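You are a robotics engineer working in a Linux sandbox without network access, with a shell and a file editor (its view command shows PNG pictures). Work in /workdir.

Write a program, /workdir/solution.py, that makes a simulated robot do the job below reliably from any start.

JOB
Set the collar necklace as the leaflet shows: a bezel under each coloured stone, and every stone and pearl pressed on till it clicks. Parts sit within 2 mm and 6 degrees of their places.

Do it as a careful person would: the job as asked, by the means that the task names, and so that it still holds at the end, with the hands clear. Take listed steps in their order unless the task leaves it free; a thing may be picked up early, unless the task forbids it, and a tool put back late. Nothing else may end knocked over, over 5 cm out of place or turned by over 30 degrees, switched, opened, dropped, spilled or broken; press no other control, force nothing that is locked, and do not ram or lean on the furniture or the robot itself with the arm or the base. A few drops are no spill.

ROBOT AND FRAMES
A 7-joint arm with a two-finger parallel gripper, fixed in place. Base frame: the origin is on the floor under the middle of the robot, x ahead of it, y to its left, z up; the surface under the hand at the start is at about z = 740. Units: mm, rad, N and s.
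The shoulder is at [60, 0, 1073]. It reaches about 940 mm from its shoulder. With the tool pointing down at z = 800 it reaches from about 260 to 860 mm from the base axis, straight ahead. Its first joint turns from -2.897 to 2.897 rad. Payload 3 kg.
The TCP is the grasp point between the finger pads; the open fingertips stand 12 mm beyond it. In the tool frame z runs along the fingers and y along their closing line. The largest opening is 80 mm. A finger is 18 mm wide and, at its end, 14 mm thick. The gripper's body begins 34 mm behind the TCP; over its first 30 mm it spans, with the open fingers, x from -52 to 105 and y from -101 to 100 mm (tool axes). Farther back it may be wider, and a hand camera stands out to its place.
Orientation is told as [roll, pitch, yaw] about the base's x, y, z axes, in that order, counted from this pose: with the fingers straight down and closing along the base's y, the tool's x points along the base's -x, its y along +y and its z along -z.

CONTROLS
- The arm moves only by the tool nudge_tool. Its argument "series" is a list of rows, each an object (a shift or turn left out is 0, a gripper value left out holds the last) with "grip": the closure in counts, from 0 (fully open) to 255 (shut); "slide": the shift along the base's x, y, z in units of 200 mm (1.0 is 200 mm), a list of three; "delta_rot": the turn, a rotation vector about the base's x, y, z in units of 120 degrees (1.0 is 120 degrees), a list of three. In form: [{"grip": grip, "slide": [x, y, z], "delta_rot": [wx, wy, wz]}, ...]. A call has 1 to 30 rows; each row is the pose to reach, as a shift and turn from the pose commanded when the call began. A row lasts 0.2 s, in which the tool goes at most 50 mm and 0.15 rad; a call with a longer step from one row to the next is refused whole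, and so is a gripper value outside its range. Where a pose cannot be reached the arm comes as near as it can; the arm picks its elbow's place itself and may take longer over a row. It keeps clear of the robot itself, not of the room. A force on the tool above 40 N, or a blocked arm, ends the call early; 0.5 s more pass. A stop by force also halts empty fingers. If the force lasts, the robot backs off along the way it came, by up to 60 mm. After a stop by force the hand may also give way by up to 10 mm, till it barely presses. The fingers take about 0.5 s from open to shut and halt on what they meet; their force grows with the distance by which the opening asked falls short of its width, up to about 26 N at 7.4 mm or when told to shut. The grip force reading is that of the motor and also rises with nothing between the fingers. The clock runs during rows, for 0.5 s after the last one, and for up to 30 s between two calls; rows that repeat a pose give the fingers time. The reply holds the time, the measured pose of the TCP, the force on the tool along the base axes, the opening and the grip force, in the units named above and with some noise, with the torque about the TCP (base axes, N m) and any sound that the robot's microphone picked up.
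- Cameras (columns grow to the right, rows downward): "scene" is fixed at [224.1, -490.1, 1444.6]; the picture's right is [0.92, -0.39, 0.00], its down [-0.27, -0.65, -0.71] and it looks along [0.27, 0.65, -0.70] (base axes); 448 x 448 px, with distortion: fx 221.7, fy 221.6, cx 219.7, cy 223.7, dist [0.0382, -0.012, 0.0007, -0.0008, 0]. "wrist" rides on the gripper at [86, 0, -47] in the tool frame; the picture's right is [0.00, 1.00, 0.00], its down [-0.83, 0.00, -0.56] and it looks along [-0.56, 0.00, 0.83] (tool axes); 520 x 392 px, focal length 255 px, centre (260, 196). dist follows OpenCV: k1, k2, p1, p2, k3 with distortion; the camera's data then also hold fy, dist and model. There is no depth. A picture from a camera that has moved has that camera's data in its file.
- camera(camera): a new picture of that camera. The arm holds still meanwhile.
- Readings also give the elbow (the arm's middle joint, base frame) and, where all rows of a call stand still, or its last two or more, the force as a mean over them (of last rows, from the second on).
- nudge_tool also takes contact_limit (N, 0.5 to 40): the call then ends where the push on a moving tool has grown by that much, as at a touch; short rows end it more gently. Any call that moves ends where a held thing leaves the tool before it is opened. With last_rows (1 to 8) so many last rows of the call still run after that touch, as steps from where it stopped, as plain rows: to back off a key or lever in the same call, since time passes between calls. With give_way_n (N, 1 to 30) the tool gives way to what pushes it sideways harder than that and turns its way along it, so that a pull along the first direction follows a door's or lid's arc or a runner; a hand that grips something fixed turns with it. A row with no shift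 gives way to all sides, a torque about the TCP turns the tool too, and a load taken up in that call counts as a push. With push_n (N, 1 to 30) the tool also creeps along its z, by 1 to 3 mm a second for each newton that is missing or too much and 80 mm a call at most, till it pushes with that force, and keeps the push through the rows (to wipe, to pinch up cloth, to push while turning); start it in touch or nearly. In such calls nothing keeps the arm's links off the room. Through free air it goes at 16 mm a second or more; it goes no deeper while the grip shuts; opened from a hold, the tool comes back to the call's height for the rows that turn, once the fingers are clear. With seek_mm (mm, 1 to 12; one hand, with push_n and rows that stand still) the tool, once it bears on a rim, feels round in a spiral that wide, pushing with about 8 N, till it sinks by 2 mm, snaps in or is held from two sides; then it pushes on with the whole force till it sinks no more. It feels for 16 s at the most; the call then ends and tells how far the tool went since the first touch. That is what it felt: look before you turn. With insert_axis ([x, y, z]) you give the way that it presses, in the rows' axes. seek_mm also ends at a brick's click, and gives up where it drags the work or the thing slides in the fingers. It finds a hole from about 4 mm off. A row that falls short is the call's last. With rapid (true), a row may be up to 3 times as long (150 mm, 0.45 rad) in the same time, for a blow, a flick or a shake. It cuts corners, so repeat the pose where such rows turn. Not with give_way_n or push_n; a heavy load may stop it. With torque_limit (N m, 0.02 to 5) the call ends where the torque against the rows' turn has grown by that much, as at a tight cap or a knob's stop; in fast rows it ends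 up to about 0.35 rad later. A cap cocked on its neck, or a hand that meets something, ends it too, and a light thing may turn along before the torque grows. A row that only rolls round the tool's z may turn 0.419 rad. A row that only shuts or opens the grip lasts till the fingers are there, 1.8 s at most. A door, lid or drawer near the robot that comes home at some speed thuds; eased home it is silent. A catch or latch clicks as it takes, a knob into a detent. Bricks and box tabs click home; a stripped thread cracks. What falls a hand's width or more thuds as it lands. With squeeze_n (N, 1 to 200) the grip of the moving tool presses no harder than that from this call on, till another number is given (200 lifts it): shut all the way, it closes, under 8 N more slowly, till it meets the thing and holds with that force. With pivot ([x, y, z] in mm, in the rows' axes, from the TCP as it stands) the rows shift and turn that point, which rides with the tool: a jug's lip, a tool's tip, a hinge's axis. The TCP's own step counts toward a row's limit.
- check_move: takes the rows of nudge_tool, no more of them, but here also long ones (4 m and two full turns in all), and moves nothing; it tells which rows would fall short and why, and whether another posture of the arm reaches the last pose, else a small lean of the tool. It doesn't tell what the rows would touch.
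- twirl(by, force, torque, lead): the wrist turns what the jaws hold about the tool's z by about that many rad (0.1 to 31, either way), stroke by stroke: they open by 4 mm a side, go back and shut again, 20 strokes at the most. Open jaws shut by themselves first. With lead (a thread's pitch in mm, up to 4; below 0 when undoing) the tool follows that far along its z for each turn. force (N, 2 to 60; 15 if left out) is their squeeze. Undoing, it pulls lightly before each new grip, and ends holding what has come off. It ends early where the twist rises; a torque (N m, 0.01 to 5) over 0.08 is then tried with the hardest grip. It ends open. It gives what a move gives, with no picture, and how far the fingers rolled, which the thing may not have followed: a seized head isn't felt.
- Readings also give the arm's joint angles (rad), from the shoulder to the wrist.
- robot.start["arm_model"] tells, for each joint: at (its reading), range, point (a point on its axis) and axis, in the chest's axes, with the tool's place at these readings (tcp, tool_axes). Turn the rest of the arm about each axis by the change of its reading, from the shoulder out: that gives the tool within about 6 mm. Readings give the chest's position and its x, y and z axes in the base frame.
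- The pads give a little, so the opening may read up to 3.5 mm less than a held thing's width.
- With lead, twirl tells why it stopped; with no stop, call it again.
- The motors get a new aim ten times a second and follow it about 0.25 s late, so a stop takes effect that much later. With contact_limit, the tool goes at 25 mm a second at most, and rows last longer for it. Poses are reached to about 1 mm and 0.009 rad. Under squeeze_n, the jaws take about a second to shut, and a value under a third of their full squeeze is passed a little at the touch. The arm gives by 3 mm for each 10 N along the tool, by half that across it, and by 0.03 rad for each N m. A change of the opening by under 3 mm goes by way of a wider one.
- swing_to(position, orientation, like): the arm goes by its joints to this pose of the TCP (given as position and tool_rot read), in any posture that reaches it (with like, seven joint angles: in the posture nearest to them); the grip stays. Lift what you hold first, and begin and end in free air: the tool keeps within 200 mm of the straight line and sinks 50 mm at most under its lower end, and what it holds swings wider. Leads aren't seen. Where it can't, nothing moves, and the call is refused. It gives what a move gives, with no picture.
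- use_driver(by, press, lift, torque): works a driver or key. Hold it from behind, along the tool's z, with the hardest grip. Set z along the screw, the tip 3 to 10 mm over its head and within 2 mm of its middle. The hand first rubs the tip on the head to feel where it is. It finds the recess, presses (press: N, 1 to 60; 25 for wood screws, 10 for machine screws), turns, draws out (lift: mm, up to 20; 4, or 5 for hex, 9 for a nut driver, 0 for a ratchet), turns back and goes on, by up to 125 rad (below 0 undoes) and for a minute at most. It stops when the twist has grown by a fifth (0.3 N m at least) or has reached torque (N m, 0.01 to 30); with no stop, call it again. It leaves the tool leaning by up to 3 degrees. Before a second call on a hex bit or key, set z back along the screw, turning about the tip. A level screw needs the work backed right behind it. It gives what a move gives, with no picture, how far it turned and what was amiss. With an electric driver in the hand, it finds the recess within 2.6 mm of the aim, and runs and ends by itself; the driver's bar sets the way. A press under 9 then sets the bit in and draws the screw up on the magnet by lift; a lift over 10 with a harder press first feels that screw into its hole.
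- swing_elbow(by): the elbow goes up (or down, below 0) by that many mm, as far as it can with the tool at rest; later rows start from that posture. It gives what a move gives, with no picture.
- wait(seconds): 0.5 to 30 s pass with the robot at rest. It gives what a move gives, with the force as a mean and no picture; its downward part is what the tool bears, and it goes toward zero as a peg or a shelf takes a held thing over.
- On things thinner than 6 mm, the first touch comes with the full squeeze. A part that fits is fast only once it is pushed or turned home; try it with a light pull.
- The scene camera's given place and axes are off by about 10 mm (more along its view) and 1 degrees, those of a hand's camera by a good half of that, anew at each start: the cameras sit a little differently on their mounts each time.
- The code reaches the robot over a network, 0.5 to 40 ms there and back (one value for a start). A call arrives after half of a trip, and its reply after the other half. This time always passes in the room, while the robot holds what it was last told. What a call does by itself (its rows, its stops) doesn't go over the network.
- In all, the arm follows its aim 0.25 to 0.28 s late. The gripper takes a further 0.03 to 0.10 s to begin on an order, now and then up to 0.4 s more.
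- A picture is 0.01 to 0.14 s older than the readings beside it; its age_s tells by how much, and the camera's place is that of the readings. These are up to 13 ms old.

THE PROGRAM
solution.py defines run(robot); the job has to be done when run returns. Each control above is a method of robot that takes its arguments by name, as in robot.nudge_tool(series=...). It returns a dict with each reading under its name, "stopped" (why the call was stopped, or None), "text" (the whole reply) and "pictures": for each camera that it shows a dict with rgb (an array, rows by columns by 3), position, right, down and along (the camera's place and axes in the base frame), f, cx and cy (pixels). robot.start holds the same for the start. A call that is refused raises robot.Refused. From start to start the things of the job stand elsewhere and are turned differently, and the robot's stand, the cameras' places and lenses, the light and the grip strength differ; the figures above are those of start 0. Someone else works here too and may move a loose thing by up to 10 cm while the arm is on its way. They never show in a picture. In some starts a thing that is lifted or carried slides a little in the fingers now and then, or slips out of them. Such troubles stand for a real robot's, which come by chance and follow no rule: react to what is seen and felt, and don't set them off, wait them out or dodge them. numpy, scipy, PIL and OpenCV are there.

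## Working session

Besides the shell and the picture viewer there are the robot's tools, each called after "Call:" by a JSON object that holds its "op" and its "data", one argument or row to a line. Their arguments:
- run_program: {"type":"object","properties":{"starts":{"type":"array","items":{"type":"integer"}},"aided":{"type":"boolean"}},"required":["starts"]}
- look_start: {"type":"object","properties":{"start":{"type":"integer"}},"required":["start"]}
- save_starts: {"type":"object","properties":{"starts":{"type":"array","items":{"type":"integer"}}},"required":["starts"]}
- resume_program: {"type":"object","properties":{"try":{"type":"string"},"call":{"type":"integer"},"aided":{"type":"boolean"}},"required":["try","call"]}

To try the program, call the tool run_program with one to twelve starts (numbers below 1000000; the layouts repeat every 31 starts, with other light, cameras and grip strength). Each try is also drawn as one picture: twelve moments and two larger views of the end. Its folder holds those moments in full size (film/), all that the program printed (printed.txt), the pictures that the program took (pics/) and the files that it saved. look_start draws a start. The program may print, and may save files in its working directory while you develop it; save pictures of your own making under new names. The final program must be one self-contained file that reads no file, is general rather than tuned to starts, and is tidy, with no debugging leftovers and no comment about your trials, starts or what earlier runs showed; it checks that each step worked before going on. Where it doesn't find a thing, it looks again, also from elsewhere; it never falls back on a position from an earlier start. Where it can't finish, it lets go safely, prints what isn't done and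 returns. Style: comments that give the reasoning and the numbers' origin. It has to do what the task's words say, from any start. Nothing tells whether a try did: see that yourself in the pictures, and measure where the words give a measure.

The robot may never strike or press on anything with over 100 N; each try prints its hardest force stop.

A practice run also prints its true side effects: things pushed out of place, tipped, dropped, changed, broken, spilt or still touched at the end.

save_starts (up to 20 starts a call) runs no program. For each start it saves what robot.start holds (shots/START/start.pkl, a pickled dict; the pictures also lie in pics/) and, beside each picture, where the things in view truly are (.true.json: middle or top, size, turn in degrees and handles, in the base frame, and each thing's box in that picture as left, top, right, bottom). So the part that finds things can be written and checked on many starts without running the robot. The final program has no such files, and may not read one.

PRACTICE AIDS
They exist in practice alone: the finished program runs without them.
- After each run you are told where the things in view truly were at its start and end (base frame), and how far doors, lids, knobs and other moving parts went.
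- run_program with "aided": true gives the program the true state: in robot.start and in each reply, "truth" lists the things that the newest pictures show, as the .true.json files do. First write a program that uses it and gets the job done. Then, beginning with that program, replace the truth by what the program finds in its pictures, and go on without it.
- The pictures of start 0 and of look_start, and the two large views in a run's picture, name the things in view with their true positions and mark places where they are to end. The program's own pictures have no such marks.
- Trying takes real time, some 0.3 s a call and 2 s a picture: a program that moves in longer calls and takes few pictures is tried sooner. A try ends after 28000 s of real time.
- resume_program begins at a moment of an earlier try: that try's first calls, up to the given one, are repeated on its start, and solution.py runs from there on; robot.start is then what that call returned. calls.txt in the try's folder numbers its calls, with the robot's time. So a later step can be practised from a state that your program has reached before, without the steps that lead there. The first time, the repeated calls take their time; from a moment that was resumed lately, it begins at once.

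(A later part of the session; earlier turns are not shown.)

Call:
{"op": "run_program", "data": {
  "starts": [0,7,12],
  "aided": true
}}

```text
start 0: the program ran to its end; ended at 317 s after 212 calls; force stops 0; side effects: none; picture: runs/010_start0/film.png
truly, at the start (base frame, mm): bezel middle [637.0, 100.0, 744.0], turned 79.0 degrees; bezel middle [571.0, 175.0, 750.0], turned 33.0 degrees; large bezel middle [474.0, 173.0, 750.0], turned 26.0 degrees; bezel middle [642.0, 290.0, 748.0], turned 47.0 degrees; bezel middle [127.0, 471.0, 744.0], turned 114.0 degrees; bezel middle [543.0, 113.0, 750.0], turned 51.0 degrees; snap stone middle [302.0, 619.0, 755.0], turned -64.0 degrees; large snap stone middle [385.0, 177.0, 749.0], turned 15.0 degrees; snap stone middle [690.0, 142.0, 749.0], turned 110.0 degrees; snap stone middle [330.0, 256.0, 749.0], turned -107.0 degrees; snap pearl middle [487.0, 279.0, 748.0], turned -26.0 degrees; collar necklace middle [381.0, 401.0, 769.0], turned -45.0 degrees; setting block middle [382.0, 403.0, 756.0], turned -45.0 degrees; leaflet middle [513.0, 656.0, 873.0], turned -55.0 degrees; bead board middle [184.0, 594.0, 743.0], turned -45.0 degrees; bead board middle [573.0, 205.0, 743.0], turned -45.0 degrees
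truly, at the end (base frame, mm): bezel middle [294.0, 423.0, 770.0], turned 33.0 degrees; bezel middle [305.0, 382.0, 770.0], turned -34.0 degrees; bezel middle [404.0, 316.0, 770.0], turned 116.0 degrees; bezel middle [445.0, 322.0, 770.0], turned -12.0 degrees; large snap stone middle [328.0, 348.0, 779.0], turned 12.0 degrees; snap stone middle [658.0, 97.0, 749.0], turned 110.0 degrees; snap stone middle [330.0, 256.0, 749.0], turned -107.0 degrees; bead board middle [573.0, 204.0, 743.0], turned -45.0 degrees
truly, parts that move: white carton back bottom flap turns from 90 (shut) to 0 (open) degrees: 0 at the start, 0 to 0 on the way, 0 at the end; white carton front bottom flap turns from 90 (shut) to 0 (open) degrees: 0 at the start, 0 to 0 on the way, 0 at the end; white carton left bottom flap turns from 90 (shut) to 0 (open) degrees: 0 at the start, 0 to 0 on the way, 0 at the end
teal stone for stud 2: the fingers met something on the way down
teal stone for stud 4: it is not where it was seen
ry: _run(_Robot(robot))
         ~~~~^^^^^^^^^^^^^^^
  File "solution.py", line 1534, in run
    phase()
    ~~~~~^^
  File "solution.py", line 1505, in work
    self.recover(trouble)
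    ~~~~~~~~~~~~^^^^^^^^^
  File "solution.py", line 1488, in recover
    self.inspect(np.r_[trouble.near[:2], self.collar.origin[2]], 260, 128, on_block=True)
    ~~~~~~~~~~~~^^^^^^^^^^^^^^^^^^^^^^^^^^^^^^^^^^^^^^^^^^^^^^^^^^^^^^^^^^^^^^^^^^^^^^^^^
  File "solution.py", line 1573, in w
    if after: after(r,*a,**k)
              ~~~~~^^^^^^^^^^
TypeError: <lambda>() got an unexpected keyword argument 'on_block'

wall 418 sim 316.8

start 7: the program ran to its end; ended at 578 s after 400 calls; force stops 0; side effects: none; picture: runs/010_start7/film.png
truly, at the start (base frame, mm): bezel middle [441.0, 98.0, 744.0], turned -77.0 degrees; bezel middle [655.0, 211.0, 750.0], turned -66.0 degrees; bezel middle [124.0, 562.0, 750.0], turned -134.0 degrees; large bezel middle [594.0, 73.0, 747.0], turned -35.0 degrees; bezel middle [321.0, 188.0, 744.0], turned 120.0 degrees; bezel middle [114.0, 445.0, 748.0], turned -55.0 degrees; bezel middle [528.0, 267.0, 750.0], turned -105.0 degrees; snap stone middle [170.0, 752.0, 749.0], turned 126.0 degrees; snap stone middle [-4.0, 526.0, 749.0], turned -57.0 degrees; snap stone middle [-17.0, 604.0, 749.0], turned -10.0 degrees; large snap stone middle [600.0, 174.0, 755.0], turned 120.0 degrees; snap stone middle [586.0, 333.0, 749.0], turned -1.0 degrees; snap stone middle [10.0, 642.0, 749.0], turned -107.0 degrees; snap stone middle [424.0, 213.0, 755.0], turned 133.0 degrees; snap pearl middle [179.0, 663.0, 753.0], turned 166.0 degrees; snap pearl middle [206.0, 491.0, 753.0], turned -131.0 degrees
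truly, at the end (base frame, mm): bezel middle [270.0, 346.0, 770.0], turned -129.0 degrees; bezel middle [260.0, 387.0, 770.0], turned -63.0 degrees; bezel middle [265.0, 428.0, 770.0], turned -84.0 degrees; large bezel middle [293.0, 313.0, 770.0], turned -34.0 degrees; bezel middle [410.0, 286.0, 770.0], turned 70.0 degrees; bezel middle [369.0, 281.0, 770.0], turned -62.0 degrees; bezel middle [327.0, 290.0, 770.0], turned -24.0 degrees; snap stone middle [266.0, 429.0, 778.0], turned 126.0 degrees; snap stone middle [368.0, 280.0, 778.0], turned -67.0 degrees; snap stone middle [269.0, 347.0, 778.0], turned 30.0 degrees; large snap stone middle [293.0, 312.0, 779.0], turned 117.0 degrees; snap stone middle [328.0, 289.0, 778.0], turned 31.0 degrees; snap stone middle [260.0, 387.0, 778.0], turned -97.0 degrees; snap stone middle [410.0, 287.0, 778.0], turned 134.0 degrees; snap pearl middle [292.0, 404.0, 776.0], turned -11.0 degrees; snap pearl middle [301.0, 354.0, 776.0], turned 167.0 degrees
gold bezel for stud 5: the part has shifted in the fingers
The last look doesn't confirm the teal stone on stud 4.
18 of 18 parts are set.
wall 707 sim 577.7

start 12: the program ran to its end; ended at 127 s after 65 calls; force stops 0; side effects: none; picture: runs/010_start12/film.png
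truly, at the start (base frame, mm): bezel middle [641.0, 387.0, 744.0], turned -126.0 degrees; bezel middle [748.0, 312.0, 744.0], turned -28.0 degrees; bezel middle [299.0, 749.0, 744.0], turned -75.0 degrees; large bezel middle [472.0, 211.0, 747.0], turned 128.0 degrees; bezel middle [693.0, 259.0, 750.0], turned 72.0 degrees; bezel middle [83.0, 648.0, 748.0], turned -170.0 degrees; bezel middle [759.0, 205.0, 744.0], turned 127.0 degrees; snap stone middle [137.0, 666.0, 755.0], turned 138.0 degrees; snap stone middle [197.0, 726.0, 755.0], turned 129.0 degrees; snap stone middle [182.0, 627.0, 755.0], turned -175.0 degrees; large snap stone middle [665.0, 198.0, 755.0], turned -2.0 degrees; snap stone middle [376.0, 276.0, 749.0], turned -60.0 degrees; snap stone middle [83.0, 573.0, 749.0], turned -100.0 degrees; snap stone middle [724.0, 79.0, 749.0], turned 156.0 degrees; snap pearl middle [597.0, 355.0, 753.0], turned 117.0 degrees; snap pearl middle [352.0, 716.0, 747.0], turned 100.0 degrees
truly, at the end (base frame, mm): bezel middle [641.0, 387.0, 744.0], turned -126.0 degrees; bezel middle [748.0, 312.0, 744.0], turned -28.0 degrees; bezel middle [299.0, 749.0, 744.0], turned -75.0 degrees; large bezel middle [363.0, 383.0, 770.0], turned 128.0 degrees; bezel middle [693.0, 259.0, 750.0], turned 72.0 degrees; bezel middle [341.0, 431.0, 774.0], turned 173.0 degrees; bezel middle [759.0, 205.0, 744.0], turned 127.0 degrees; snap stone middle [137.0, 665.0, 755.0], turned 138.0 degrees; snap stone middle [197.0, 726.0, 755.0], turned 130.0 degrees; snap stone middle [182.0, 627.0, 755.0], turned -175.0 degrees; large snap stone middle [665.0, 198.0, 755.0], turned -2.0 degrees; snap stone middle [376.0, 276.0, 749.0], turned -60.0 degrees; snap stone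 middle [83.0, 573.0, 749.0], turned -100.0 degrees; snap pearl middle [597.0, 355.0, 753.0], turned 117.0 degrees; snap pearl middle [352.0, 716.0, 747.0], turned 100.0 degrees; snap pearl middle [146.0, 540.0, 747.0], turned -83.0 degrees
gold bezel for stud 1: the part slipped out of the fingers
ry: _run(_Robot(robot))
         ~~~~^^^^^^^^^^^^^^^
  File "solution.py", line 1534, in run
    phase()
    ~~~~~^^
  File "solution.py", line 1505, in work
    self.recover(trouble)
    ~~~~~~~~~~~~^^^^^^^^^
  File "solution.py", line 1488, in recover
    self.inspect(np.r_[trouble.near[:2], self.collar.origin[2]], 260, 128, on_block=True)
    ~~~~~~~~~~~~^^^^^^^^^^^^^^^^^^^^^^^^^^^^^^^^^^^^^^^^^^^^^^^^^^^^^^^^^^^^^^^^^^^^^^^^^
  File "solution.py", line 1573, in w
    if after: after(r,*a,**k)
              ~~~~~^^^^^^^^^^
TypeError: <lambda>() got an unexpected keyword argument 'on_block'

wall 198 sim 126.9
```

```bash
cd /workdir && cut -c1-230 runs/010_start7/log.txt | head -150
```

```text
[  14   23.7] calibrated [-4.1 -3.  -2.9] [371.54 391.62 740.69] 44.96
[  16   27.4] leaflet [140.0, 89.0, 0.0] 0.16
[  34   47.9] board [-22.0, -269.2, 0.0] 0.12
[  34   47.9] board [-32.2, 269.5, 0.0] 0.14
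[  34   47.9] survey 20 cpu 51
[  34   47.9]      gold bezel [-144.0, 219.1, 7.3] tilt 17 sc 0.73 TRUE bezel d=[-0.9, 0.1, 0.0] tilt=20 z=[740.0, 757.0]
[  34   47.9]      gold bezel [72.9, -328.9, 9.5] tilt 0 sc 0.64 TRUE bezel d=[-0.5, 0.6, -0.1] tilt=0 z=[746.0, 753.0]
[  34   47.9]      large gold bezel [-67.4, -382.8, 6.6] tilt 11 sc 0.66 TRUE large bezel d=[-0.3, -0.1, -0.3] tilt=13 z=[739.0, 755.0]
[  34   47.9]      orange stone [-78.6, 431.5, 8.5] tilt 0 sc 0.81 TRUE snap stone d=[-1.0, 0.6, -0.2] tilt=0 z=[740.0, 757.0]
[  34   47.9]      orange stone [-170.6, 359.5, 8.7] tilt 1 sc 0.74 TRUE snap stone d=[-0.8, 0.5, -0.4] tilt=0 z=[740.0, 757.0]
[  34   47.9]      pearl [55.1, 327.5, 12.5] tilt 0 sc 0.91 TRUE snap pearl d=[-0.1, 0.7, -0.2] tilt=0 z=[746.0, 759.0]
[  34   47.9]      pearl [-46.3, 186.8, 12.7] tilt 1 sc 0.91 TRUE snap pearl d=[-0.8, -0.0, -0.3] tilt=0 z=[746.0, 759.0]
[  34   47.9]      pearl [104.6, -26.1, 6.5] tilt 0 sc 0.68 TRUE snap pearl d=[-1.0, 0.9, -0.2] tilt=0 z=[740.0, 753.0]
[  34   47.9]      pearl [67.9, -384.0, 7.4] tilt 91 sc 0.51 TRUE snap pearl d=[1.1, -0.9, -1.1] tilt=90 z=[740.0, 754.0]
[  34   47.9]      pearl [-199.9, 407.5, 8.1] tilt 83 sc 0.18 TRUE snap stone d=[53.8, -12.7, 0.2] tilt=0 z=[740.0, 757.0]
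[  34   47.9]      purple stone [111.7, 396.5, 8.5] tilt 0 sc 0.68 TRUE snap stone d=[-0.4, 0.8, -0.2] tilt=0 z=[740.0, 757.0]
[  34   47.9]      purple stone [-88.9, -163.0, 14.5] tilt 0 sc 0.62 TRUE snap stone d=[0.2, -0.4, -0.2] tilt=0 z=[746.0, 763.0]
[  34   47.9]      red stone [8.2, -316.0, 15.0] tilt 0 sc 0.54 TRUE large snap stone d=[-0.6, 0.2, -0.7] tilt=0 z=[746.0, 764.0]
[  34   47.9]      silver bezel [-54.5, 294.6, 9.7] tilt 1 sc 0.86 TRUE bezel d=[-0.8, 0.5, -0.4] tilt=0 z=[746.0, 753.0]
[  34   47.9]      silver bezel [-158.0, -256.9, 3.7] tilt 1 sc 0.84 TRUE bezel d=[-0.2, -0.2, -0.4] tilt=0 z=[740.0, 747.0]
[  34   47.9]      silver bezel [22.8, -198.7, 9.5] tilt 0 sc 0.80 TRUE bezel d=[-0.0, -0.1, -0.1] tilt=0 z=[746.0, 753.0]
[  34   47.9]      silver bezel [-179.2, -108.4, 3.7] tilt 1 sc 0.72 TRUE bezel d=[-0.3, -0.3, -0.4] tilt=0 z=[740.0, 747.0]
[  34   47.9]      silver bezel [-75.3, -466.5, 3.7] tilt 1 sc 0.19 TRUE large bezel d=[-53.9, 64.7, 2.6] tilt=13 z=[739.0, 755.0]
[  34   47.9]      teal stone [-124.7, 423.4, 8.5] tilt 0 sc 0.78 TRUE snap stone d=[-1.1, 0.9, -0.2] tilt=0 z=[740.0, 757.0]
[  34   47.9]      teal stone [110.3, -193.0, 8.5] tilt 0 sc 0.69 TRUE snap stone d=[0.0, -0.0, -0.2] tilt=0 z=[740.0, 757.0]
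[  34   47.9] == large gold bezel 3
[  36   79.8]   inspect [-67.4, -382.8, 6.6] 150 1 cpu 1.3 [('large gold bezel', np.float64(0.75), 14)]
[  36   79.8]   grasp ('[-67.0, -385.1, 17.7] yaw -90 lean -14', np.float64(8.0))
[  38   85.2]   study large gold bezel [-67.1, -382.6, 7.2] tilt 14 sc 0.68 TRUE large bezel d=[-0.4, -0.5, -0.9] tilt=13 z=[739.0, 755.0] 2
[  38   85.2]   grasp ('[-67.0, -385.1, 17.5] yaw -88 lean -14', np.float64(8.0))
[  40   88.2]    call {'contact_limit': 4} pos [-66.8, -385.3, 17.6] F [0.5, -1.3, 0.0] w 40.9 0.0 heard None | None
[  41   90.5]   holds 32.5 off [0.1, -0.0, 10.7] axis [0.0, 0.0, -1.0] true=True
[  43   93.6]   in hand off [-0.4, 0.0, 10.7] axis [0.04, 0.0, -1.0] true=True sc 0.46 slid -0.5 w 32.5 TRUE large bezel d=[-0.7, 0.2, 0.4] tilt=3 z=[793.0, 802.0]
[  43   93.6]   collar 0.38 [ 0.  -0.3] 0.0
[  44   93.6]    call {'contact_limit': 4} pos [-112.8, 0.6, 51.2] F [0.4, 0.5, 0.2] w 32.5 37.0 heard None | None
[  48   97.3]    call {'contact_limit': 9} pos [-111.3, -0.3, 41.6] F [1.2, 0.1, 0.4] w 32.5 36.4 heard None | stopped in row 6: CONTACT
[  48   99.0]   pressed True off [0.4, 0.2, 1.4] [-111.1, -0.3, 41.6] yaw -88 lean -0 TRUE large bezel d=[0.3, 0.5, 1.9] tilt=3 z=[767.0, 776.0]
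[  51  101.1]   is_set True ('large gold bezel', 3) [0.6, 0.0, 0.0] large gold bezel [-111.3, -0.4, 29.5] tilt 0 sc 0.63 TRUE large bezel d=[-0.3, 0.5, -0.1] tilt=0 z=[766.0, 774.0]
[  51  101.1] == gold bezel 1
[  53  105.0]   inspect [-144.0, 219.3, 7.3] 150 1 cpu 1.4 [('gold bezel', np.float64(0.86), 20)]
[  53  105.0]   grasp ('[-146.8, 219.6, 18.3] yaw 0 lean 20', np.float64(8.0))
[  55  108.5]   study gold bezel [-143.3, 219.8, 7.5] tilt 18 sc 0.69 TRUE bezel d=[-1.0, -0.8, -0.2] tilt=20 z=[740.0, 757.0] 2
[  55  108.5]   grasp ('[-146.6, 219.8, 18.4] yaw 0 lean 18', np.float64(8.0))
[  60  114.1]    call {'contact_limit': 4} pos [-147.0, 220.2, 19.4] F [0.2, -0.2, -0.1] w 34.6 0.1 heard None | None
[  61  116.3]   holds 25.9 off [0.2, -0.0, 12.5] axis [-0.0, -0.01, -1.0] true=False
[  61  116.3]   set down [-105.9, 220.3, 22.1] yaw 0 lean 0
[  63  118.2]    call {'contact_limit': 3} pos [-104.9, 220.8, 21.3] F [-0.2, 0.2, 1.0] w 25.5 36.6 heard None | stopped in row 5: CONTACT
[  65  122.2] == gold bezel 1
[  67  124.3]   inspect [-106.0, 220.3, 9.5] 150 1 cpu 1.5 [('gold bezel', np.float64(1.0), 2)]
[  67  124.3]   grasp ('[-105.0, 220.6, 20.4] yaw 0 lean 1', np.float64(8.0))
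[  69  127.8]   study gold bezel [-104.9, 220.7, 9.7] tilt 1 sc 1.00 TRUE bezel d=[-0.6, -0.5, -0.4] tilt=0 z=[746.0, 753.0] 2
[  69  127.8]   grasp ('[-105.0, 220.7, 20.3] yaw 0 lean 1', np.float64(8.0))
[  74  132.8]    call {'contact_limit': 4} pos [-105.8, 221.0, 19.5] F [-0.5, -0.6, 0.3] w 35.3 0.0 heard None | None
[  75  135.0]   holds 25.5 off [-0.8, -0.0, 9.8] axis [0.0, 0.01, -1.0] true=True
[  77  137.8]   in hand off [-0.6, 0.0, 9.8] axis [-0.02, 0.01, -1.0] true=True sc 0.54 slid 0.2 w 25.5 TRUE bezel d=[0.1, -0.2, -1.1] tilt=1 z=[792.0, 800.0]
[  77  137.8]   collar 0.37 [0.6 0. ] 0.0
[  78  137.8]    call {'contact_limit': 4} pos [-82.0, -75.8, 50.5] F [-0.1, 0.0, 0.3] w 25.5 36.7 heard None | None
[  82  141.4]    call {'contact_limit': 9} pos [-81.8, -75.6, 39.5] F [-0.5, -0.5, 2.0] w 25.5 36.7 heard None | stopped in row 6: CONTACT
[  82  143.3]   pressed True off [0.1, 0.8, 0.1] [-82.1, -76.6, 39.6] yaw 0 lean -0 TRUE bezel d=[-0.2, 0.8, -0.1] tilt=0 z=[766.0, 774.0]
[  85  145.4]   is_set True ('gold bezel', 1) [0.2, 0.9, 0.4] gold bezel [-80.9, -75.8, 29.8] tilt 2 sc 0.78 TRUE bezel d=[-0.4, -0.0, -0.5] tilt=0 z=[766.0, 774.0]
[  85  145.4] == gold bezel 5
[  87  148.7]   inspect [72.4, -328.6, 9.5] 150 1 cpu 1.7 [('gold bezel', np.float64(1.1), 0), ('pearl', np.float64(0.83), 86), ('red stone', np.float64(0.54), 0)]
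[  87  148.7]   grasp ('[72.8, -328.1, 20.0] yaw 0 lean 0', np.float64(8.0))
[  89  152.4]   study gold bezel [72.8, -328.1, 9.5] tilt 0 sc 0.95 TRUE bezel d=[-0.5, -0.1, -0.1] tilt=0 z=[746.0, 753.0] 2
[  89  152.4]   grasp ('[72.8, -328.1, 20.0] yaw 0 lean 0', np.float64(8.0))
[  94  157.6]    call {'contact_limit': 4} pos [72.8, -328.6, 20.6] F [0.4, 0.0, 0.3] w 34.7 0.1 heard None | None
[  95  159.8]   holds 25.9 off [-0.0, 0.0, 11.2] axis [-0.0, -0.0, -1.0] true=True
[  96  163.1]    OFF AIM 5.3 [-83.1, 78.3, 73.3] [0.991, 0.232, 0.094, 2.601, -0.073, 0.311, 0.368]
[  97  163.1]   in hand off [5.1, 0.0, 11.2] axis [-0.05, -0.0, -1.0] true=False sc 0.59 slid 5.1 w 25.7 TRUE bezel d=[-0.0, -0.5, -3.8] tilt=0 z=[795.0, 803.0]
[  97  163.1] !! gold bezel for stud 5: the part has shifted in the fingers
[  98  163.9]   set down [-87.1, 205.3, 20.9] yaw 0 lean 3
[ 100  165.4]    call {'contact_limit': 3} pos [-85.9, 204.9, 23.2] F [0.3, -0.4, 0.4] w 25.7 37.0 heard None | stopped in row 5: CONTACT
[ 102  169.2] == gold bezel 5
[ 104  171.2]   inspect [-91.6, 205.3, 9.5] 150 1 cpu 1.6 [('gold bezel', np.float64(0.88), 4), ('pearl', np.float64(1.02), 1)]
[ 104  171.2]   grasp ('[-86.1, 204.7, 20.9] yaw 0 lean 1', np.float64(8.0))
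[ 106  174.7]   study gold bezel [-85.9, 204.6, 9.5] tilt 0 sc 0.94 TRUE bezel d=[-0.8, 0.1, -0.1] tilt=0 z=[746.0, 753.0] 2
[ 106  174.7]   grasp ('[-85.9, 204.6, 20.0] yaw 0 lean 0', np.float64(8.0))
[ 111  179.6]    call {'contact_limit': 4} pos [-87.0, 205.2, 19.3] F [0.2, 0.2, -0.1] w 35.4 0.0 heard None | None
[ 112  181.8]   holds 25.8 off [-1.1, -0.0, 9.9] axis [-0.0, -0.0, -1.0] true=True
[ 114  183.7]   in hand off [-1.2, 0.0, 9.9] axis [0.01, -0.0, -1.0] true=True sc 0.47 slid -0.1 w 25.8 TRUE bezel d=[-0.6, 0.0, -0.4] tilt=0 z=[795.0, 803.0]
[ 114  183.7]   collar 0.61 [-0.4  0.4] 0.0
[ 115  183.7]    call {'contact_limit': 4} pos [-82.5, 76.0, 49.1] F [0.4, 1.2, 0.0] w 25.8 36.8 heard None | None
[ 118  186.7]    call {'contact_limit': 9} pos [-82.5, 75.9, 39.4] F [0.4, 0.3, 3.6] w 25.8 37.4 heard None | None
[ 118  188.2]   pressed True off [0.4, -0.0, 0.1] [-83.5, 75.5, 37.4] yaw 0 lean 0 TRUE bezel d=[0.1, -0.0, -0.1] tilt=0 z=[766.0, 774.0]
[ 121  190.2]   is_set True ('gold bezel', 5) [0.9, 0.0, 0.4] gold bezel [-81.0, 75.5, 29.8] tilt 2 sc 0.70 TRUE bezel d=[-0.9, -0.0, -0.5] tilt=0 z=[766.0, 774.0]
[ 121  190.2] == silver bezel 0
[ 123  192.8]   inspect [-179.4, -108.5, 3.7] 150 1 cpu 0.8 [('silver bezel', np.float64(1.29), 2)]
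[ 123  192.8]   grasp ('[-179.6, -108.5, 14.3] yaw 0 lean 1', np.float64(8.0))
[ 125  195.6]   study silver bezel [-179.5, -108.6, 3.7] tilt 1 sc 0.95 TRUE bezel d=[-0.2, -0.2, -0.4] tilt=0 z=[740.0, 747.0] 2
[ 125  195.6]   grasp ('[-179.5, -108.6, 14.3] yaw 0 lean -0', np.float64(8.0))
[ 128  198.8]    call {'contact_limit': 4} pos [-178.8, -109.5, 15.4] F [-0.3, -0.2, -0.8] w 34.6 0.0 heard None | None
[ 129  201.0]   holds 25.5 off [0.7, 0.0, 11.7] axis [-0.0, 0.02, -1.0] true=True
[ 131  203.7]   in hand off [0.8, 0.0, 11.7] axis [0.03, 0.02, -1.0] true=True sc 0.44 slid 0.1 w 25.5 TRUE bezel d=[0.3, 0.0, -1.2] tilt=0 z=[795.0, 802.0]
[ 131  203.7]   collar 0.43 [ 0.8 -0.6] 0.0
[ 132  203.7]    call {'contact_limit': 4} pos [-46.9, -102.1, 51.0] F [-0.3, 0.3, 1.1] w 25.5 37.4 heard None | None
[ 136  207.3]    call {'contact_limit': 9} pos [-48.6, -101.7, 41.1] F [-0.2, 0.1, 1.7] w 25.5 36.8 heard None | stopped in row 6: CONTACT
[ 136  209.4]   pressed True off [-0.4, -0.9, -0.3] [-48.8, -102.5, 41.2] yaw -50 lean 0 TRUE bezel d=[-0.7, -0.7, -0.1] tilt=0 z=[766.0, 774.0]
[ 139  211.4]   is_set True ('silver bezel', 0) [-0.2, -0.9, 0.4] silver bezel [-48.9, -101.3, 29.8] tilt 2 sc 0.90 TRUE bezel d=[-0.5, 0.3, -0.5] tilt=0 z=[766.0, 774.0]
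[ 139  211.4] == silver bezel 2
[ 141  214.6]   inspect [21.8, -198.3, 9.5] 150 1 cpu 0.9 [('silver bezel', np.float64(1.3), 2)]
[ 141  214.6]   grasp ('[21.7, -197.9, 20.5] yaw 0 lean 2', np.float64(8.0))
[ 143  217.4]   study silver bezel [22.0, -197.8, 9.7] tilt 1 sc 1.16 TRUE bezel d=[0.1, 0.4, -0.4] tilt=0 z=[746.0, 753.0] 2
[ 143  217.4]   grasp ('[21.9, -197.8, 20.3] yaw 0 lean 1', np.float64(8.0))
[ 146  220.7]    call {'contact_limit': 4} pos [22.4, -197.0, 21.2] F [0.4, 0.4, -0.2] w 34.8 0.1 heard None | None
[ 147  223.0]   holds 26.2 off [0.6, -0.0, 11.5] axis [-0.0, 0.02, -1.0] true=True
[ 149  226.3]   in hand off [1.8, 0.0, 11.5] axis [-0.0, 0.02, -1.0] true=True sc 0.67 slid 1.2 w 26.2 TRUE bezel d=[0.3, 0.2, -0.5] tilt=1 z=[794.0, 802.0]
[ 149  226.3]   collar 0.38 [-0.8  0.3] 0.0
[ 150  226.3]    call {'contact_limit': 4} pos [-102.2, -38.7, 51.5] F [-0.3, -0.2, -1.3] w 26.2 36.7 heard None | None
[ 152  228.5]    call {'contact_limit': 9} pos [-103.6, -39.3, 41.0] F [0.3, -0.4, -0.1] w 26.1 37.2 heard None | stopped in row 6: CONTACT
[ 152  230.3]   pressed True off [0.1, -0.2, -0.1] [-104.3, -39.1, 41.0] yaw 80 lean 0 TRUE bezel d=[-0.1, 0.8, -0.1] tilt=0 z=[766.0, 774.0]
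[ 155  232.4]   is_set True ('silver bezel', 2) [-0.4, 0.9, 0.0] silver bezel [-103.6, -40.1, 29.5] tilt 0 sc 0.89 TRUE bezel d=[0.2, -0.1, -0.1] tilt=0 z=[766.0, 774.0]
[ 155  232.4] == silver bezel 4
[ 157  236.0]   inspect [-158.2, -256.7, 3.7] 150 1 cpu 0.9 [('silver bezel', np.float64(1.36), 3)]
[ 157  236.0]   grasp ('[-158.6, -256.2, 14.8] yaw 0 lean 3', np.float64(8.0))
[ 159  238.9]   study silver bezel [-158.1, -256.3, 3.5] tilt 0 sc 1.12 TRUE bezel d=[0.0, -0.6, -0.1] tilt=0 z=[740.0, 747.0] 2
[ 159  238.9]   grasp ('[-158.1, -256.3, 14.0] yaw 0 lean 0', np.float64(8.0))
[ 163  242.9]    call {'contact_limit': 4} pos [-156.8, -256.2, 15.6] F [-0.4, 0.5, 1.0] w 35.0 0.1 heard None | None
[ 164  245.2]   holds 26.5 off [1.3, -0.0, 12.1] axis [-0.01, 0.0, -1.0] true=True
[ 166  248.5]   in hand off [0.9, 0.0, 12.1] axis [0.01, 0.0, -1.0] true=True sc 0.71 slid -0.4 w 26.5 TRUE bezel d=[-0.2, -0.1, -0.6] tilt=0 z=[794.0, 801.0]
[ 166  248.5]   collar 0.42 [-0.1 -0.4] 0.0
[ 167  248.5]    call {'contact_limit': 4} pos [-103.0, 37.8, 53.2] F [-0.5, 1.1, -0.3] w 26.5 36.8 heard None | None
[ 169  250.7]    call {'contact_limit': 9} pos [-103.8, 39.2, 41.3] F [-0.7, 0.3, 1.0] w 26.5 36.9 heard None | stopped in row 6: CONTACT
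[ 169  252.7]   pressed True off [0.3, -0.5, -0.3] [-104.3, 38.8, 41.3] yaw -80 lean 0 TRUE bezel d=[-0.5, -0.8, -0.1] tilt=0 z=[766.0, 773.0]
[ 172  255.0]   is_set True ('silver bezel', 4) [0.4, -0.4, 0.4] silver bezel [-103.9, 40.4, 29.8] tilt 2 sc 0.81 TRUE bezel d=[-0.8, -0.4, -0.5] tilt=0 z=[766.0, 774.0]
[ 172  255.0] == silver bezel 6
[ 174  258.8]   inspect [-54.5, 295.1, 9.7] 150 1 cpu 0.8 [('silver bezel', np.float64(1.27), 2)]
[ 174  258.8]   grasp ('[-54.4, 295.6, 20.4] yaw 0 lean 0', np.float64(8.0))
[ 176  261.6]   study silver bezel [-54.4, 295.6, 9.7] tilt 1 sc 1.13 TRUE bezel d=[-0.6, 0.1, -0.4] tilt=0 z=[746.0, 753.0] 2
[ 176  261.6]   grasp ('[-54.4, 295.6, 20.3] yaw 0 lean 0', np.float64(8.0))
[ 181  266.5]    call {'contact_limit': 4} pos [-54.5, 296.3, 20.7] F [-0.1, 0.1, 0.4] w 35.4 0.1 heard None | None
[ 182  268.7]   holds 25.4 off [-0.1, -0.0, 11.0] axis [-0.0, -0.02, -1.0] true=True
[ 184  271.4]   in hand off [-0.3, 0.0, 11.0] axis [0.03, -0.02, -1.0] true=True sc 0.33 slid -0.2 w 25.4 TRUE bezel d=[-0.2, -0.6, -0.3] tilt=0 z=[795.0, 803.0]
[ 184  271.4]   collar 0.51 [0.1 1. ] 0.0
[ 185  271.4]    call {'contact_limit': 4} pos [-47.6, 100.0, 49.5] F [-0.3, -0.2, 0.3] w 25.4 37.1 heard None | None
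[ 189  275.1]    call {'contact_limit': 9} pos [-49.3, 101.4, 40.3] F [0.0, 1.1, 4.7] w 25.4 36.6 heard None | None
[ 189  276.6]   pressed True off [-1.3, -0.4, -0.3] [-50.0, 100.4, 38.7] yaw 50 lean 0 TRUE bezel d=[-1.1, -0.4, -0.1] tilt=0 z=[766.0, 774.0]
[ 192  279.0]   is_set True ('silver bezel', 6) [-0.9, -0.6, 0.0] silver bezel [-49.1, 101.0, 29.5] tilt 0 sc 0.86 TRUE bezel d=[-0.2, 0.2, -0.1] tilt=0 z=[766.0, 774.0]
[ 192  279.0] == red stone 3
[ 194  283.1]   inspect [8.1, -316.4, 15.0] 150 1 cpu 1.0 [('red stone', np.float64(0.72), 2)]
[ 194  283.1]   grasp ('[7.7, -316.0, 25.0] yaw 0 lean 2', np.float64(8.0))
[ 195  286.0]    OFF AIM 4.1 [10.5, -315.1, 70.2] [0.445, 0.489, -0.122, 2.161, 0.159, 0.468, -0.592]
[ 196  286.0]   study red stone [8.2, -316.0, 15.0] tilt 0 sc 0.69 TRUE large snap stone d=[-0.5, -0.2, -0.7] tilt=0 z=[746.0, 764.0] 2
[ 196  286.0]   grasp ('[8.2, -316.0, 24.5] yaw 0 lean 0', np.float64(8.0))
[ 197  288.7]    OFF AIM 5.1 [10.8, -314.5, 42.4] [0.45, 0.562, -0.124, 2.122, 0.148, 0.464, -0.576]
[ 198  289.4]    OFF AIM 4.1 [8.6, -316.0, 44.1] [0.447, 0.555, -0.124, 2.129, 0.148, 0.463, -0.581]
[ 199  289.4]    call {'contact_limit': 4} pos [6.9, -317.1, 26.0] F [-0.4, -0.4, 0.0] w 33.1 0.0 heard None | None
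[ 200  292.1]   holds 23.3 off [-1.3, 0.0, 10.9] axis [-0.0, 0.0, -1.0] true=True
[ 202  294.9]   in hand off [-2.8, 0.0, 10.9] axis [0.05, 0.0, -1.0] true=True sc 0.17 slid -1.5 w 23.3 TRUE large snap stone d=[0.5, 0.6, 0.3] tilt=0 z=[796.0, 815.0]
[ 202  294.9]   collar 0.43 [ 0.6 -0.8] 0.0
[ 203  294.9]    call {'contact_limit': 4} pos [-114.2, 0.5, 57.0] F [0.0, -0.8, -0.7] w 23.3 37.4 heard None | None
```

```bash
cd /workdir && cut -c1-260 runs/010_start12/log.txt | grep -v '^\[.*\]      ' | head -60 | grep -v '^  ' ; echo; cut -c1-260 runs/010_start0/log.txt | grep -A22 '== teal stone 2' | head -60
```

```text
[  14   24.3] calibrated [-0.1  4.6 -8.1] [441.88 462.35 740.42] 45.1
[  16   28.0] leaflet [142.0, -31.0, 0.0] 0.19
[  19   34.6]    OFF AIM 4.2 [-79.8, 398.2, 178.1] [1.351, 0.674, 0.168, 1.47, 0.009, 1.14, 0.702]
[  23   38.5]    OFF AIM 4.5 [61.0, 220.5, 178.7] [1.117, 0.778, 0.077, 1.271, 0.01, 1.251, 0.382]
[  27   43.2]    OFF AIM 5.0 [58.5, -224.5, 178.0] [0.611, 0.651, -0.082, 1.489, 0.009, 1.171, -0.248]
[  34   49.1] board [-38.0, -256.2, 0.0] 0.11
[  34   49.1] board [-39.2, 275.5, 0.0] 0.12
[  34   49.1] survey 18 cpu 46
[  34   49.1] == large gold bezel 3
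[  36   80.5]   inspect [-157.0, -199.2, 6.1] 150 1 cpu 1.4 [('large gold bezel', np.float64(1.04), 20)]
[  36   80.5]   grasp ('[-160.3, -198.9, 18.7] yaw -8 lean 20', np.float64(8.0))
[  38   84.4]   study large gold bezel [-156.5, -199.3, 6.3] tilt 10 sc 0.83 TRUE large bezel d=[-0.6, 0.1, 0.2] tilt=11 z=[740.0, 754.0] 2
[  38   84.4]   grasp ('[-157.9, -199.1, 17.6] yaw -8 lean 8', np.float64(8.0))
[  41   88.7]    call {'contact_limit': 4} pos [-159.4, -199.1, 17.5] F [0.5, 0.4, -0.4] w 41.1 0.1 heard None | None
[  42   91.0]   holds 32.7 off [-1.4, 0.0, 11.6] axis [0.04, 0.01, -1.0] true=True
[  44   93.4]   in hand off [-2.1, 0.0, 11.6] axis [0.07, 0.01, -1.0] true=False sc 0.73 slid -0.7 w 32.7 TRUE large bezel d=[-0.1, 0.1, 0.0] tilt=1 z=[792.0, 801.0]
[  44   93.4]   collar 0.6 [0.1 0.1] 0.0
[  45   93.4]    call {'contact_limit': 4} pos [-113.0, -0.3, 53.9] F [0.1, 0.2, 0.4] w 32.7 34.0 heard None | None
[  49   97.2]    call {'contact_limit': 9} pos [-112.4, -0.1, 41.1] F [-1.0, 1.5, 4.8] w 32.7 34.4 heard None | None
[  49   99.2]   pressed True off [0.4, 0.1, -0.1] [-112.8, -0.1, 38.6] yaw -8 lean -2 TRUE large bezel d=[-0.0, -0.4, 0.1] tilt=1 z=[766.0, 774.0]
[  52  101.7]   is_set True ('large gold bezel', 3) [0.0, -0.5, 0.4] large gold bezel [-112.1, -0.4, 29.9] tilt 2 sc 0.77 TRUE large bezel d=[-0.0, 0.1, -0.3] tilt=0 z=[766.0, 774.0]
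[  52  101.7] == gold bezel 1
[  54  105.3]   inspect [-121.5, 386.2, 6.1] 150 1 cpu 1.6 [('gold bezel', np.float64(1.04), 18), ('purple stone', np.float64(0.76), 2)]
[  54  105.3]   grasp ('[-121.4, 389.0, 18.4] yaw 84 lean -18', np.float64(8.0))
[  56  111.0]   study gold bezel [-121.9, 385.8, 7.7] tilt 19 sc 0.86 TRUE bezel d=[0.4, -0.5, -0.1] tilt=19 z=[738.0, 758.0] 2
[  56  111.0]   grasp ('[-122.4, 389.2, 18.3] yaw 99 lean -19', np.float64(8.0))
[  60  116.3]    call {'contact_limit': 4} pos [-123.4, 388.4, 18.8] F [-0.3, 0.3, -0.1] w 35.0 0.0 heard None | None
[  61  118.6]   holds 26.8 off [-1.1, -0.0, 11.4] axis [0.0, -0.03, -1.0] true=True
[  62  118.6]    call {} pos [-83.5, -80.9, 67.3] F [0.2, 0.5, -0.5] w 0.0 26.4 heard None | stopped in row 13: the held thing left the tool; the commanded pose is now the measured one
[  62  122.2] !! gold bezel for stud 1: the part slipped out of the fingers
[  65  126.9] Traceback (most recent call last):
TypeError: <lambda>() got an unexpected keyword argument 'on_block'


[ 183  270.8] == teal stone 2
[ 185  274.6]   inspect [-6.0, -402.5, 8.7] 150 1 cpu 1.3 [('teal stone', np.float64(0.68), 3)]
[ 185  274.6]   grasp ('[-5.2, -402.8, 19.2] yaw 0 lean 1', np.float64(8.0))
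[ 187  277.9]   study teal stone [-5.2, -402.7, 8.9] tilt 2 sc 0.43 TRUE snap stone d=[-0.1, 0.2, -0.6] tilt=0 z=[740.0, 757.0] 2
[ 187  277.9]   grasp ('[-5.4, -402.7, 19.2] yaw 0 lean 1', np.float64(8.0))
[ 189  281.3]    call {'contact_limit': 4} pos [-6.1, -403.5, 17.6] F [-0.5, -0.5, 0.5] w 28.2 0.1 heard None | stopped in row 6: CONTACT
[ 189  283.3] !! teal stone for stud 2: the fingers met something on the way down
[ 190  284.3] == teal stone 2
[ 192  289.1]   inspect [63.5, 208.8, 14.5] 150 1 cpu 1.3 [('teal stone', np.float64(0.64), 0)]
[ 192  289.1]   grasp ('[63.5, 207.5, 24.5] yaw 0 lean 0', np.float64(8.0))
[ 194  292.3]   study teal stone [63.3, 208.0, 14.9] tilt 2 sc 0.53 TRUE snap stone d=[-0.1, 0.6, -0.6] tilt=0 z=[746.0, 763.0] 2
[ 194  292.3]   grasp ('[63.0, 208.0, 24.9] yaw 0 lean 1', np.float64(8.0))
[ 199  297.8]    call {'contact_limit': 4} pos [62.5, 207.6, 25.2] F [-0.2, 0.7, 0.5] w 28.0 0.1 heard None | None
[ 200  300.7]   holds 18.3 off [-0.6, 0.0, 10.2] axis [0.01, -0.03, -1.0] true=True
[ 202  303.4]   in hand off [-0.8, 0.0, 10.2] axis [-0.12, -0.03, -0.99] true=True sc 0.22 slid -0.2 w 18.3 TRUE snap stone d=[0.4, -0.1, -0.9] tilt=2 z=[793.0, 811.0]
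[ 202  303.4]   collar 0.45 [-0.4 -0.4] 0.0
[ 203  303.4]    call {'contact_limit': 4} pos [-104.7, -40.0, 58.4] F [-1.3, -0.6, -0.1] w 18.3 26.3 heard None | None
[ 205  305.6]    call {'contact_limit': 9} pos [-104.2, -40.1, 47.9] F [-2.6, -1.2, 7.3] w 18.3 26.0 heard snap | None
[ 205  307.4]   pressed True off [-0.2, 0.5, -0.1] [-103.4, -40.9, 45.3] yaw -40 lean -0 TRUE snap stone d=[0.3, 0.9, -0.2] tilt=1 z=[769.0, 787.0]
[ 207  310.2] == teal stone 4
[ 209  313.8]   inspect [-4.8, -402.3, 8.9] 150 1 cpu 0.8 []
[ 209  313.8] !! teal stone for stud 4: it is not where it was seen
[ 212  316.8] Traceback (most recent call last):
  File "solution.py", line 1621, in run
    try: _run(_Robot(robot))
         ~~~~^^^^^^^^^^^^^^^
  File "solution.py", line 1534, in run
    phase()
    ~~~~~^^
  File "solution.py", line 1505, in work
```

```bash
cd /workdir && sed -n '150,400p' runs/010_start7/log.txt | grep -E '==|in hand|pressed|holds|is_set|seek|!!|set down|collar|heard snap' | cut -c14-200 | sed 's/np.float64//g'; grep -h 'in hand' runs/010_start0/log.txt | cut -c14-200;  grep -h calibrated runs/010*/log.txt
```

```text
    call {'contact_limit': 9} pos [-114.1, 0.4, 48.5] F [-0.2, -0.6, 0.2] w 23.3 37.3 heard snap | stopped in row 5: CONTACT
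   pressed True off [-1.1, -0.5, -0.4] [-114.3, -0.2, 48.5] yaw 0 lean 0 TRUE large snap stone d=[-0.3, 0.1, 0.3] tilt=0 z=[769.0, 788.0]
 == teal stone 2
   holds 18.3 off [1.5, -0.0, 9.7] axis [-0.0, 0.0, -1.0] true=True
   in hand off [0.7, 0.0, 9.7] axis [0.07, 0.0, -1.0] true=True sc 0.24 slid -0.8 w 18.3 TRUE snap stone d=[-0.3, 0.6, -0.5] tilt=1 z=[797.0, 815.0]
   collar 0.32 [-0.1  0.7] 0.0
    call {'push_n': 10, 'seek_mm': 3, 'insert_axis': [0, 0, -1]} pos [-103.9, -40.4, 47.5] F [0.0, 0.2, 1.8] w 18.3 36.5 heard snap | stopped in row 3: it sank and bears again, or is held
   pressed True off [0.1, -1.0, 0.2] [-103.9, -40.4, 47.5] yaw 60 lean 0 TRUE snap stone d=[-0.1, -0.8, -0.2] tilt=0 z=[769.0, 787.0]
 == teal stone 4
   holds 18.8 off [0.0, -0.0, 9.4] axis [0.0, -0.02, -1.0] true=True
   in hand off [-1.2, 0.0, 9.4] axis [0.09, -0.02, -1.0] true=True sc 0.15 slid -1.2 w 18.8 TRUE snap stone d=[0.3, -0.1, -0.2] tilt=0 z=[796.0, 814.0]
   collar 0.51 [-0.4 -0.1] 0.0
    call {'push_n': 10, 'seek_mm': 3, 'insert_axis': [0, 0, -1]} pos [-104.3, 40.7, 46.9] F [1.2, -0.9, 0.9] w 18.8 37.2 heard snap | stopped in row 3: it sank and bears again, or is held
   pressed True off [-0.1, -0.5, -0.2] [-104.3, 40.7, 46.9] yaw 40 lean -0 TRUE snap stone d=[-0.1, -0.4, -0.2] tilt=0 z=[769.0, 787.0]
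 == orange stone 1
   holds 18.1 off [0.8, -0.0, 10.4] axis [-0.0, -0.03, -1.0] true=True
   in hand off [0.7, 0.0, 10.4] axis [-0.04, -0.03, -1.0] true=True sc 0.24 slid -0.1 w 18.1 TRUE snap stone d=[-0.2, 0.4, -1.4] tilt=1 z=[796.0, 813.0]
   collar 0.41 [ 0.7 -0.4] 0.0
    call {'contact_limit': 9} pos [-81.2, -76.1, 48.6] F [0.3, 0.2, 1.5] w 18.0 37.6 heard snap | stopped in row 5: CONTACT
   pressed True off [-0.2, 0.0, 0.3] [-80.8, -76.3, 48.7] yaw -10 lean 0 TRUE snap stone d=[-0.4, -0.4, -0.2] tilt=1 z=[769.0, 787.0]
 == orange stone 5
   holds 18.3 off [-0.1, -0.0, 10.0] axis [-0.0, -0.01, -1.0] true=True
   in hand off [0.2, -0.0, 10.0] axis [-0.06, -0.01, -1.0] true=True sc 0.18 slid 0.3 w 18.3 TRUE snap stone d=[0.0, -0.4, -0.6] tilt=1 z=[796.0, 814.0]
   collar 0.42 [-0.4  0.4] 0.0
    call {'push_n': 10, 'seek_mm': 3, 'insert_axis': [0, 0, -1]} pos [-82.3, 76.2, 48.1] F [-0.8, -0.9, 1.4] w 18.1 37.0 heard snap | stopped in row 3: it sank and bears again, or is held
   pressed True off [-0.3, -0.3, 0.5] [-82.3, 76.2, 48.1] yaw 10 lean 1 TRUE snap stone d=[-0.1, -0.2, -0.2] tilt=0 z=[769.0, 787.0]
 == purple stone 0
   holds 18.8 off [1.3, -0.0, 10.1] axis [-0.0, -0.02, -1.0] true=True
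   in hand off [0.9, 0.0, 10.1] axis [-0.07, -0.02, -1.0] true=True sc 0.15 slid -0.4 w 18.8 TRUE snap stone d=[-0.1, -0.3, -0.4] tilt=0 z=[799.0, 816.0]
   collar 0.46 [ 0.4 -0.7] 0.0
    call {'contact_limit': 9} pos [-47.9, -102.0, 47.1] F [-1.5, 1.1, 6.2] w 18.8 36.7 heard snap | None
   pressed True off [-0.2, -0.1, -0.7] [-48.9, -102.2, 45.5] yaw -75 lean 0 TRUE snap stone d=[-0.7, 0.5, -0.2] tilt=0 z=[769.0, 786.0]
 == purple stone 6
   holds 17.8 off [0.4, -0.0, 10.6] axis [-0.05, -0.03, -1.0] true=True
   in hand off [-0.1, 0.0, 10.6] axis [-0.07, -0.03, -1.0] true=True sc 0.17 slid -0.5 w 17.8 TRUE snap stone d=[0.0, 0.5, -1.3] tilt=2 z=[796.0, 813.0]
   collar 0.52 [-1.1  0.8] 0.0
    call {'contact_limit': 9} pos [-48.6, 101.0, 48.7] F [-0.1, -0.4, 0.3] w 17.8 37.1 heard snap | stopped in row 6: CONTACT
   pressed True off [-0.4, -0.1, 0.4] [-48.8, 100.9, 48.7] yaw 0 lean 3 TRUE snap stone d=[0.1, 0.0, -0.2] tilt=1 z=[769.0, 787.0]
 == pearl 7
   holds 13.8 off [0.0, -0.0, 8.5] axis [0.0, -0.0, -1.0] true=True
   in hand off [0.8, 0.0, 8.5] axis [0.07, -0.0, -1.0] true=True sc 0.1 slid 0.8 w 13.8 TRUE snap pearl d=[0.3, 0.1, -0.7] tilt=0 z=[797.0, 811.0]
   collar 0.5 [ 0.8 -0.8] 0.0
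    call {'contact_limit': 9} pos [-47.1, -63.8, 44.2] F [0.6, 0.0, 1.2] w 13.8 36.5 heard snap | stopped in row 4: CONTACT
   pressed True off [-0.2, 0.4, 0.2] [-48.1, -64.6, 44.3] yaw 50 lean -0 TRUE snap pearl d=[-0.4, 0.3, -0.2] tilt=0 z=[769.0, 782.0]
 == pearl 8
   holds 13.5 off [1.5, -0.0, 10.6] axis [-0.08, 0.0, -1.0] true=True
   in hand off [1.4, -0.0, 10.6] axis [-0.15, 0.0, -0.99] true=False sc 0.17 slid -0.1 w 13.5 TRUE snap pearl d=[0.6, 0.6, -0.8] tilt=0 z=[796.0, 810.0]
   collar 0.5 [-0.1  0.1] 0.0
    call {'contact_limit': 9} pos [-75.9, -23.2, 46.5] F [-0.1, 0.1, 0.5] w 13.5 37.0 heard snap | stopped in row 5: CONTACT
   pressed True off [-0.3, -0.0, 0.3] [-76.5, -23.8, 46.4] yaw 0 lean 4 TRUE snap pearl d=[-0.6, -0.2, -0.2] tilt=0 z=[769.0, 782.0]
 == pearl 9
   holds 14.1 off [-1.6, 0.0, 7.3] axis [0.0, -0.0, -1.0] true=True
   in hand off [-4.5, 0.0, 7.3] axis [0.07, -0.0, -1.0] true=True sc 0.14 slid -2.9 w 14.1 TRUE snap pearl d=[0.1, -0.5, 1.4] tilt=3 z=[795.0, 810.0]
   collar 0.47 [0.1 0.1] 0.0
    call {'contact_limit': 9} pos [-78.1, 23.3, 41.6] F [-1.1, -1.2, 0.4] w 14.1 37.3 heard snap | None
   pressed True off [-0.2, -0.2, -1.2] [-77.6, 23.3, 39.7] yaw 0 lean -0 TRUE snap pearl d=[-0.7, -0.4, -0.2] tilt=2 z=[769.0, 783.0]
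 == pearl 10
   holds 13.7 off [1.8, -0.0, 10.9] axis [0.9, -0.0, -0.44] true=False
   set down [28.4, -331.0, 21.9] yaw 90 lean -43
 == pearl 10
   holds 13.7 off [0.9, -0.0, 8.7] axis [0.0, -0.0, -1.0] true=True
   in hand off [0.3, 0.0, 8.7] axis [0.0, -0.0, -1.0] true=True sc 0.18 slid -0.6 w 13.7 TRUE snap pearl d=[0.1, -0.1, -0.4] tilt=0 z=[798.0, 812.0]
   collar 0.51 [-0.6 -0. ] 0.0
    call {'push_n': 10, 'seek_mm': 3, 'insert_axis': [0, 0, -1]} pos [-47.0, 64.0, 44.1] F [-0.6, 0.5, 0.1] w 13.6 36.9 heard snap | stopped in row 3: it sank and bears again, or is held 
   pressed True off [-0.5, 0.1, -0.1] [-47.0, 64.0, 44.1] yaw -50 lean -0 TRUE snap pearl d=[-0.9, 0.5, -0.2] tilt=0 z=[769.0, 783.0]
   is_set True ('red stone', 3) [-0.6, 0.0, 1.3] red stone [-112.1, 0.4, 39.3] tilt 6 sc 0.40 TRUE large snap stone d=[0.9, -0.5, -1.0] tilt=0 z=[769.0, 788.0]
   is_set True ('teal stone', 2) [0.9, 0.0, 0.3] teal stone [-103.3, -41.6, 37.8] tilt 2 sc 0.52 TRUE snap stone d=[-0.1, -0.0, -0.4] tilt=0 z=[769.0, 786.0]
   is_set False ('teal stone', 4) [0.2, -1.2, 1.4] teal stone [-104.6, 39.9, 38.9] tilt 9 sc 0.40 TRUE snap stone d=[-0.5, 1.2, -1.6] tilt=0 z=[769.0, 786.0]
 !! The last look doesn't confirm the teal stone on stud 4.
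   is_set True ('orange stone', 1) [0.9, 0.4, 0.4] orange stone [-80.8, -76.5, 37.9] tilt 3 sc 0.61 TRUE snap stone d=[-0.6, -0.1, -0.6] tilt=0 z=[769.0, 786.0]
   is_set True ('orange stone', 5) [0.0, -0.6, 0.3] orange stone [-82.1, 75.8, 37.8] tilt 2 sc 0.72 TRUE snap stone d=[-0.1, -0.0, -0.5] tilt=0 z=[769.0, 786.0]
   is_set True ('purple stone', 0) [0.4, 0.6, 0.5] purple stone [-47.4, -100.6, 38.0] tilt 3 sc 0.56 TRUE snap stone d=[0.7, 0.3, -0.7] tilt=0 z=[769.0, 786.0]
   is_set True ('purple stone', 6) [-0.2, -0.6, 0.4] purple stone [-48.7, 100.6, 37.9] tilt 3 sc 0.52 TRUE snap stone d=[-0.2, 0.8, -0.6] tilt=0 z=[769.0, 786.0]
   is_set True ('pearl', 7) [0.6, 0.4, 0.2] pearl [-46.6, -64.5, 35.7] tilt 2 sc 1.04 TRUE bezel d=[-15.4, -31.9, -6.4] tilt=0 z=[766.0, 773.0]
   is_set True ('pearl', 8) [0.6, 0.0, 0.0] pearl [-75.9, -23.8, 35.5] tilt 0 sc 1.00 TRUE bezel d=[-7.8, -31.0, -6.2] tilt=0 z=[766.0, 773.0]
   is_set True ('pearl', 9) [0.2, 0.0, 0.4] pearl [-76.1, 23.2, 35.9] tilt 3 sc 0.75 TRUE snap pearl d=[-0.5, -0.0, -0.6] tilt=0 z=[769.0, 782.0]
   is_set True ('pearl', 10) [0.0, 0.0, 0.2] pearl [-47.2, 64.3, 35.7] tilt 2 sc 1.00 TRUE snap pearl d=[-0.9, 0.5, -0.4] tilt=0 z=[769.0, 782.0]
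 !! 18 of 18 parts are set.
   in hand off [-2.0, 0.0, 10.9] axis [0.04, 0.03, -1.0] true=True sc 0.51 slid -0.7 w 32.9 TRUE large bezel d=[0.5, -0.1, 0.3] tilt=1 z=[796.0, 804.0]
   in hand off [1.2, 0.0, 9.8] axis [0.02, -0.01, -1.0] true=True sc 0.47 slid 0.3 w 26.0 TRUE bezel d=[-0.3, -0.1, -1.4] tilt=1 z=[795.0, 803.0]
   in hand off [-0.2, 0.0, 12.3] axis [0.06, 0.01, -1.0] true=False sc 0.45 slid -0.3 w 26.5 TRUE bezel d=[-0.2, 0.1, -0.2] tilt=1 z=[795.0, 803.0]
   in hand off [0.7, -0.0, 9.9] axis [0.0, -0.02, -1.0] true=True sc 0.33 slid -0.5 w 26.1 TRUE bezel d=[-0.4, 0.1, -0.1] tilt=1 z=[795.0, 802.0]
   in hand off [1.7, -0.0, 10.2] axis [0.02, 0.02, -1.0] true=True sc 0.36 slid 0.1 w 26.9 TRUE bezel d=[-0.4, 0.6, -1.1] tilt=0 z=[796.0, 803.0]
   in hand off [-1.0, 0.0, 11.2] axis [0.02, -0.08, -1.0] true=True sc 0.29 slid -0.3 w 25.9 TRUE bezel d=[0.3, 0.4, -0.2] tilt=2 z=[796.0, 805.0]
   in hand off [1.7, 0.0, 10.9] axis [-0.07, -0.01, -1.0] true=True sc 0.27 slid -0.2 w 26.1 TRUE bezel d=[-0.2, -0.1, -1.0] tilt=3 z=[795.0, 804.0]
   in hand off [0.6, 0.0, 10.1] axis [0.02, 0.01, -1.0] true=True sc 0.18 slid 0.1 w 24.0 TRUE large snap stone d=[0.6, 0.6, -1.0] tilt=1 z=[800.0, 819.0]
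   in hand off [-0.8, 0.0, 10.2] axis [-0.12, -0.03, -0.99] true=True sc 0.22 slid -0.2 w 18.3 TRUE snap stone d=[0.4, -0.1, -0.9] tilt=2 z=[793.0, 811.0]
[  14   24.2] calibrated [-1.   0.3 13. ] [406.1  427.35 740.74] 45.54
[  14   24.3] calibrated [-0.1  4.6 -8.1] [441.88 462.35 740.42] 45.1
[  14   23.7] calibrated [-4.1 -3.  -2.9] [371.54 391.62 740.69] 44.96
```

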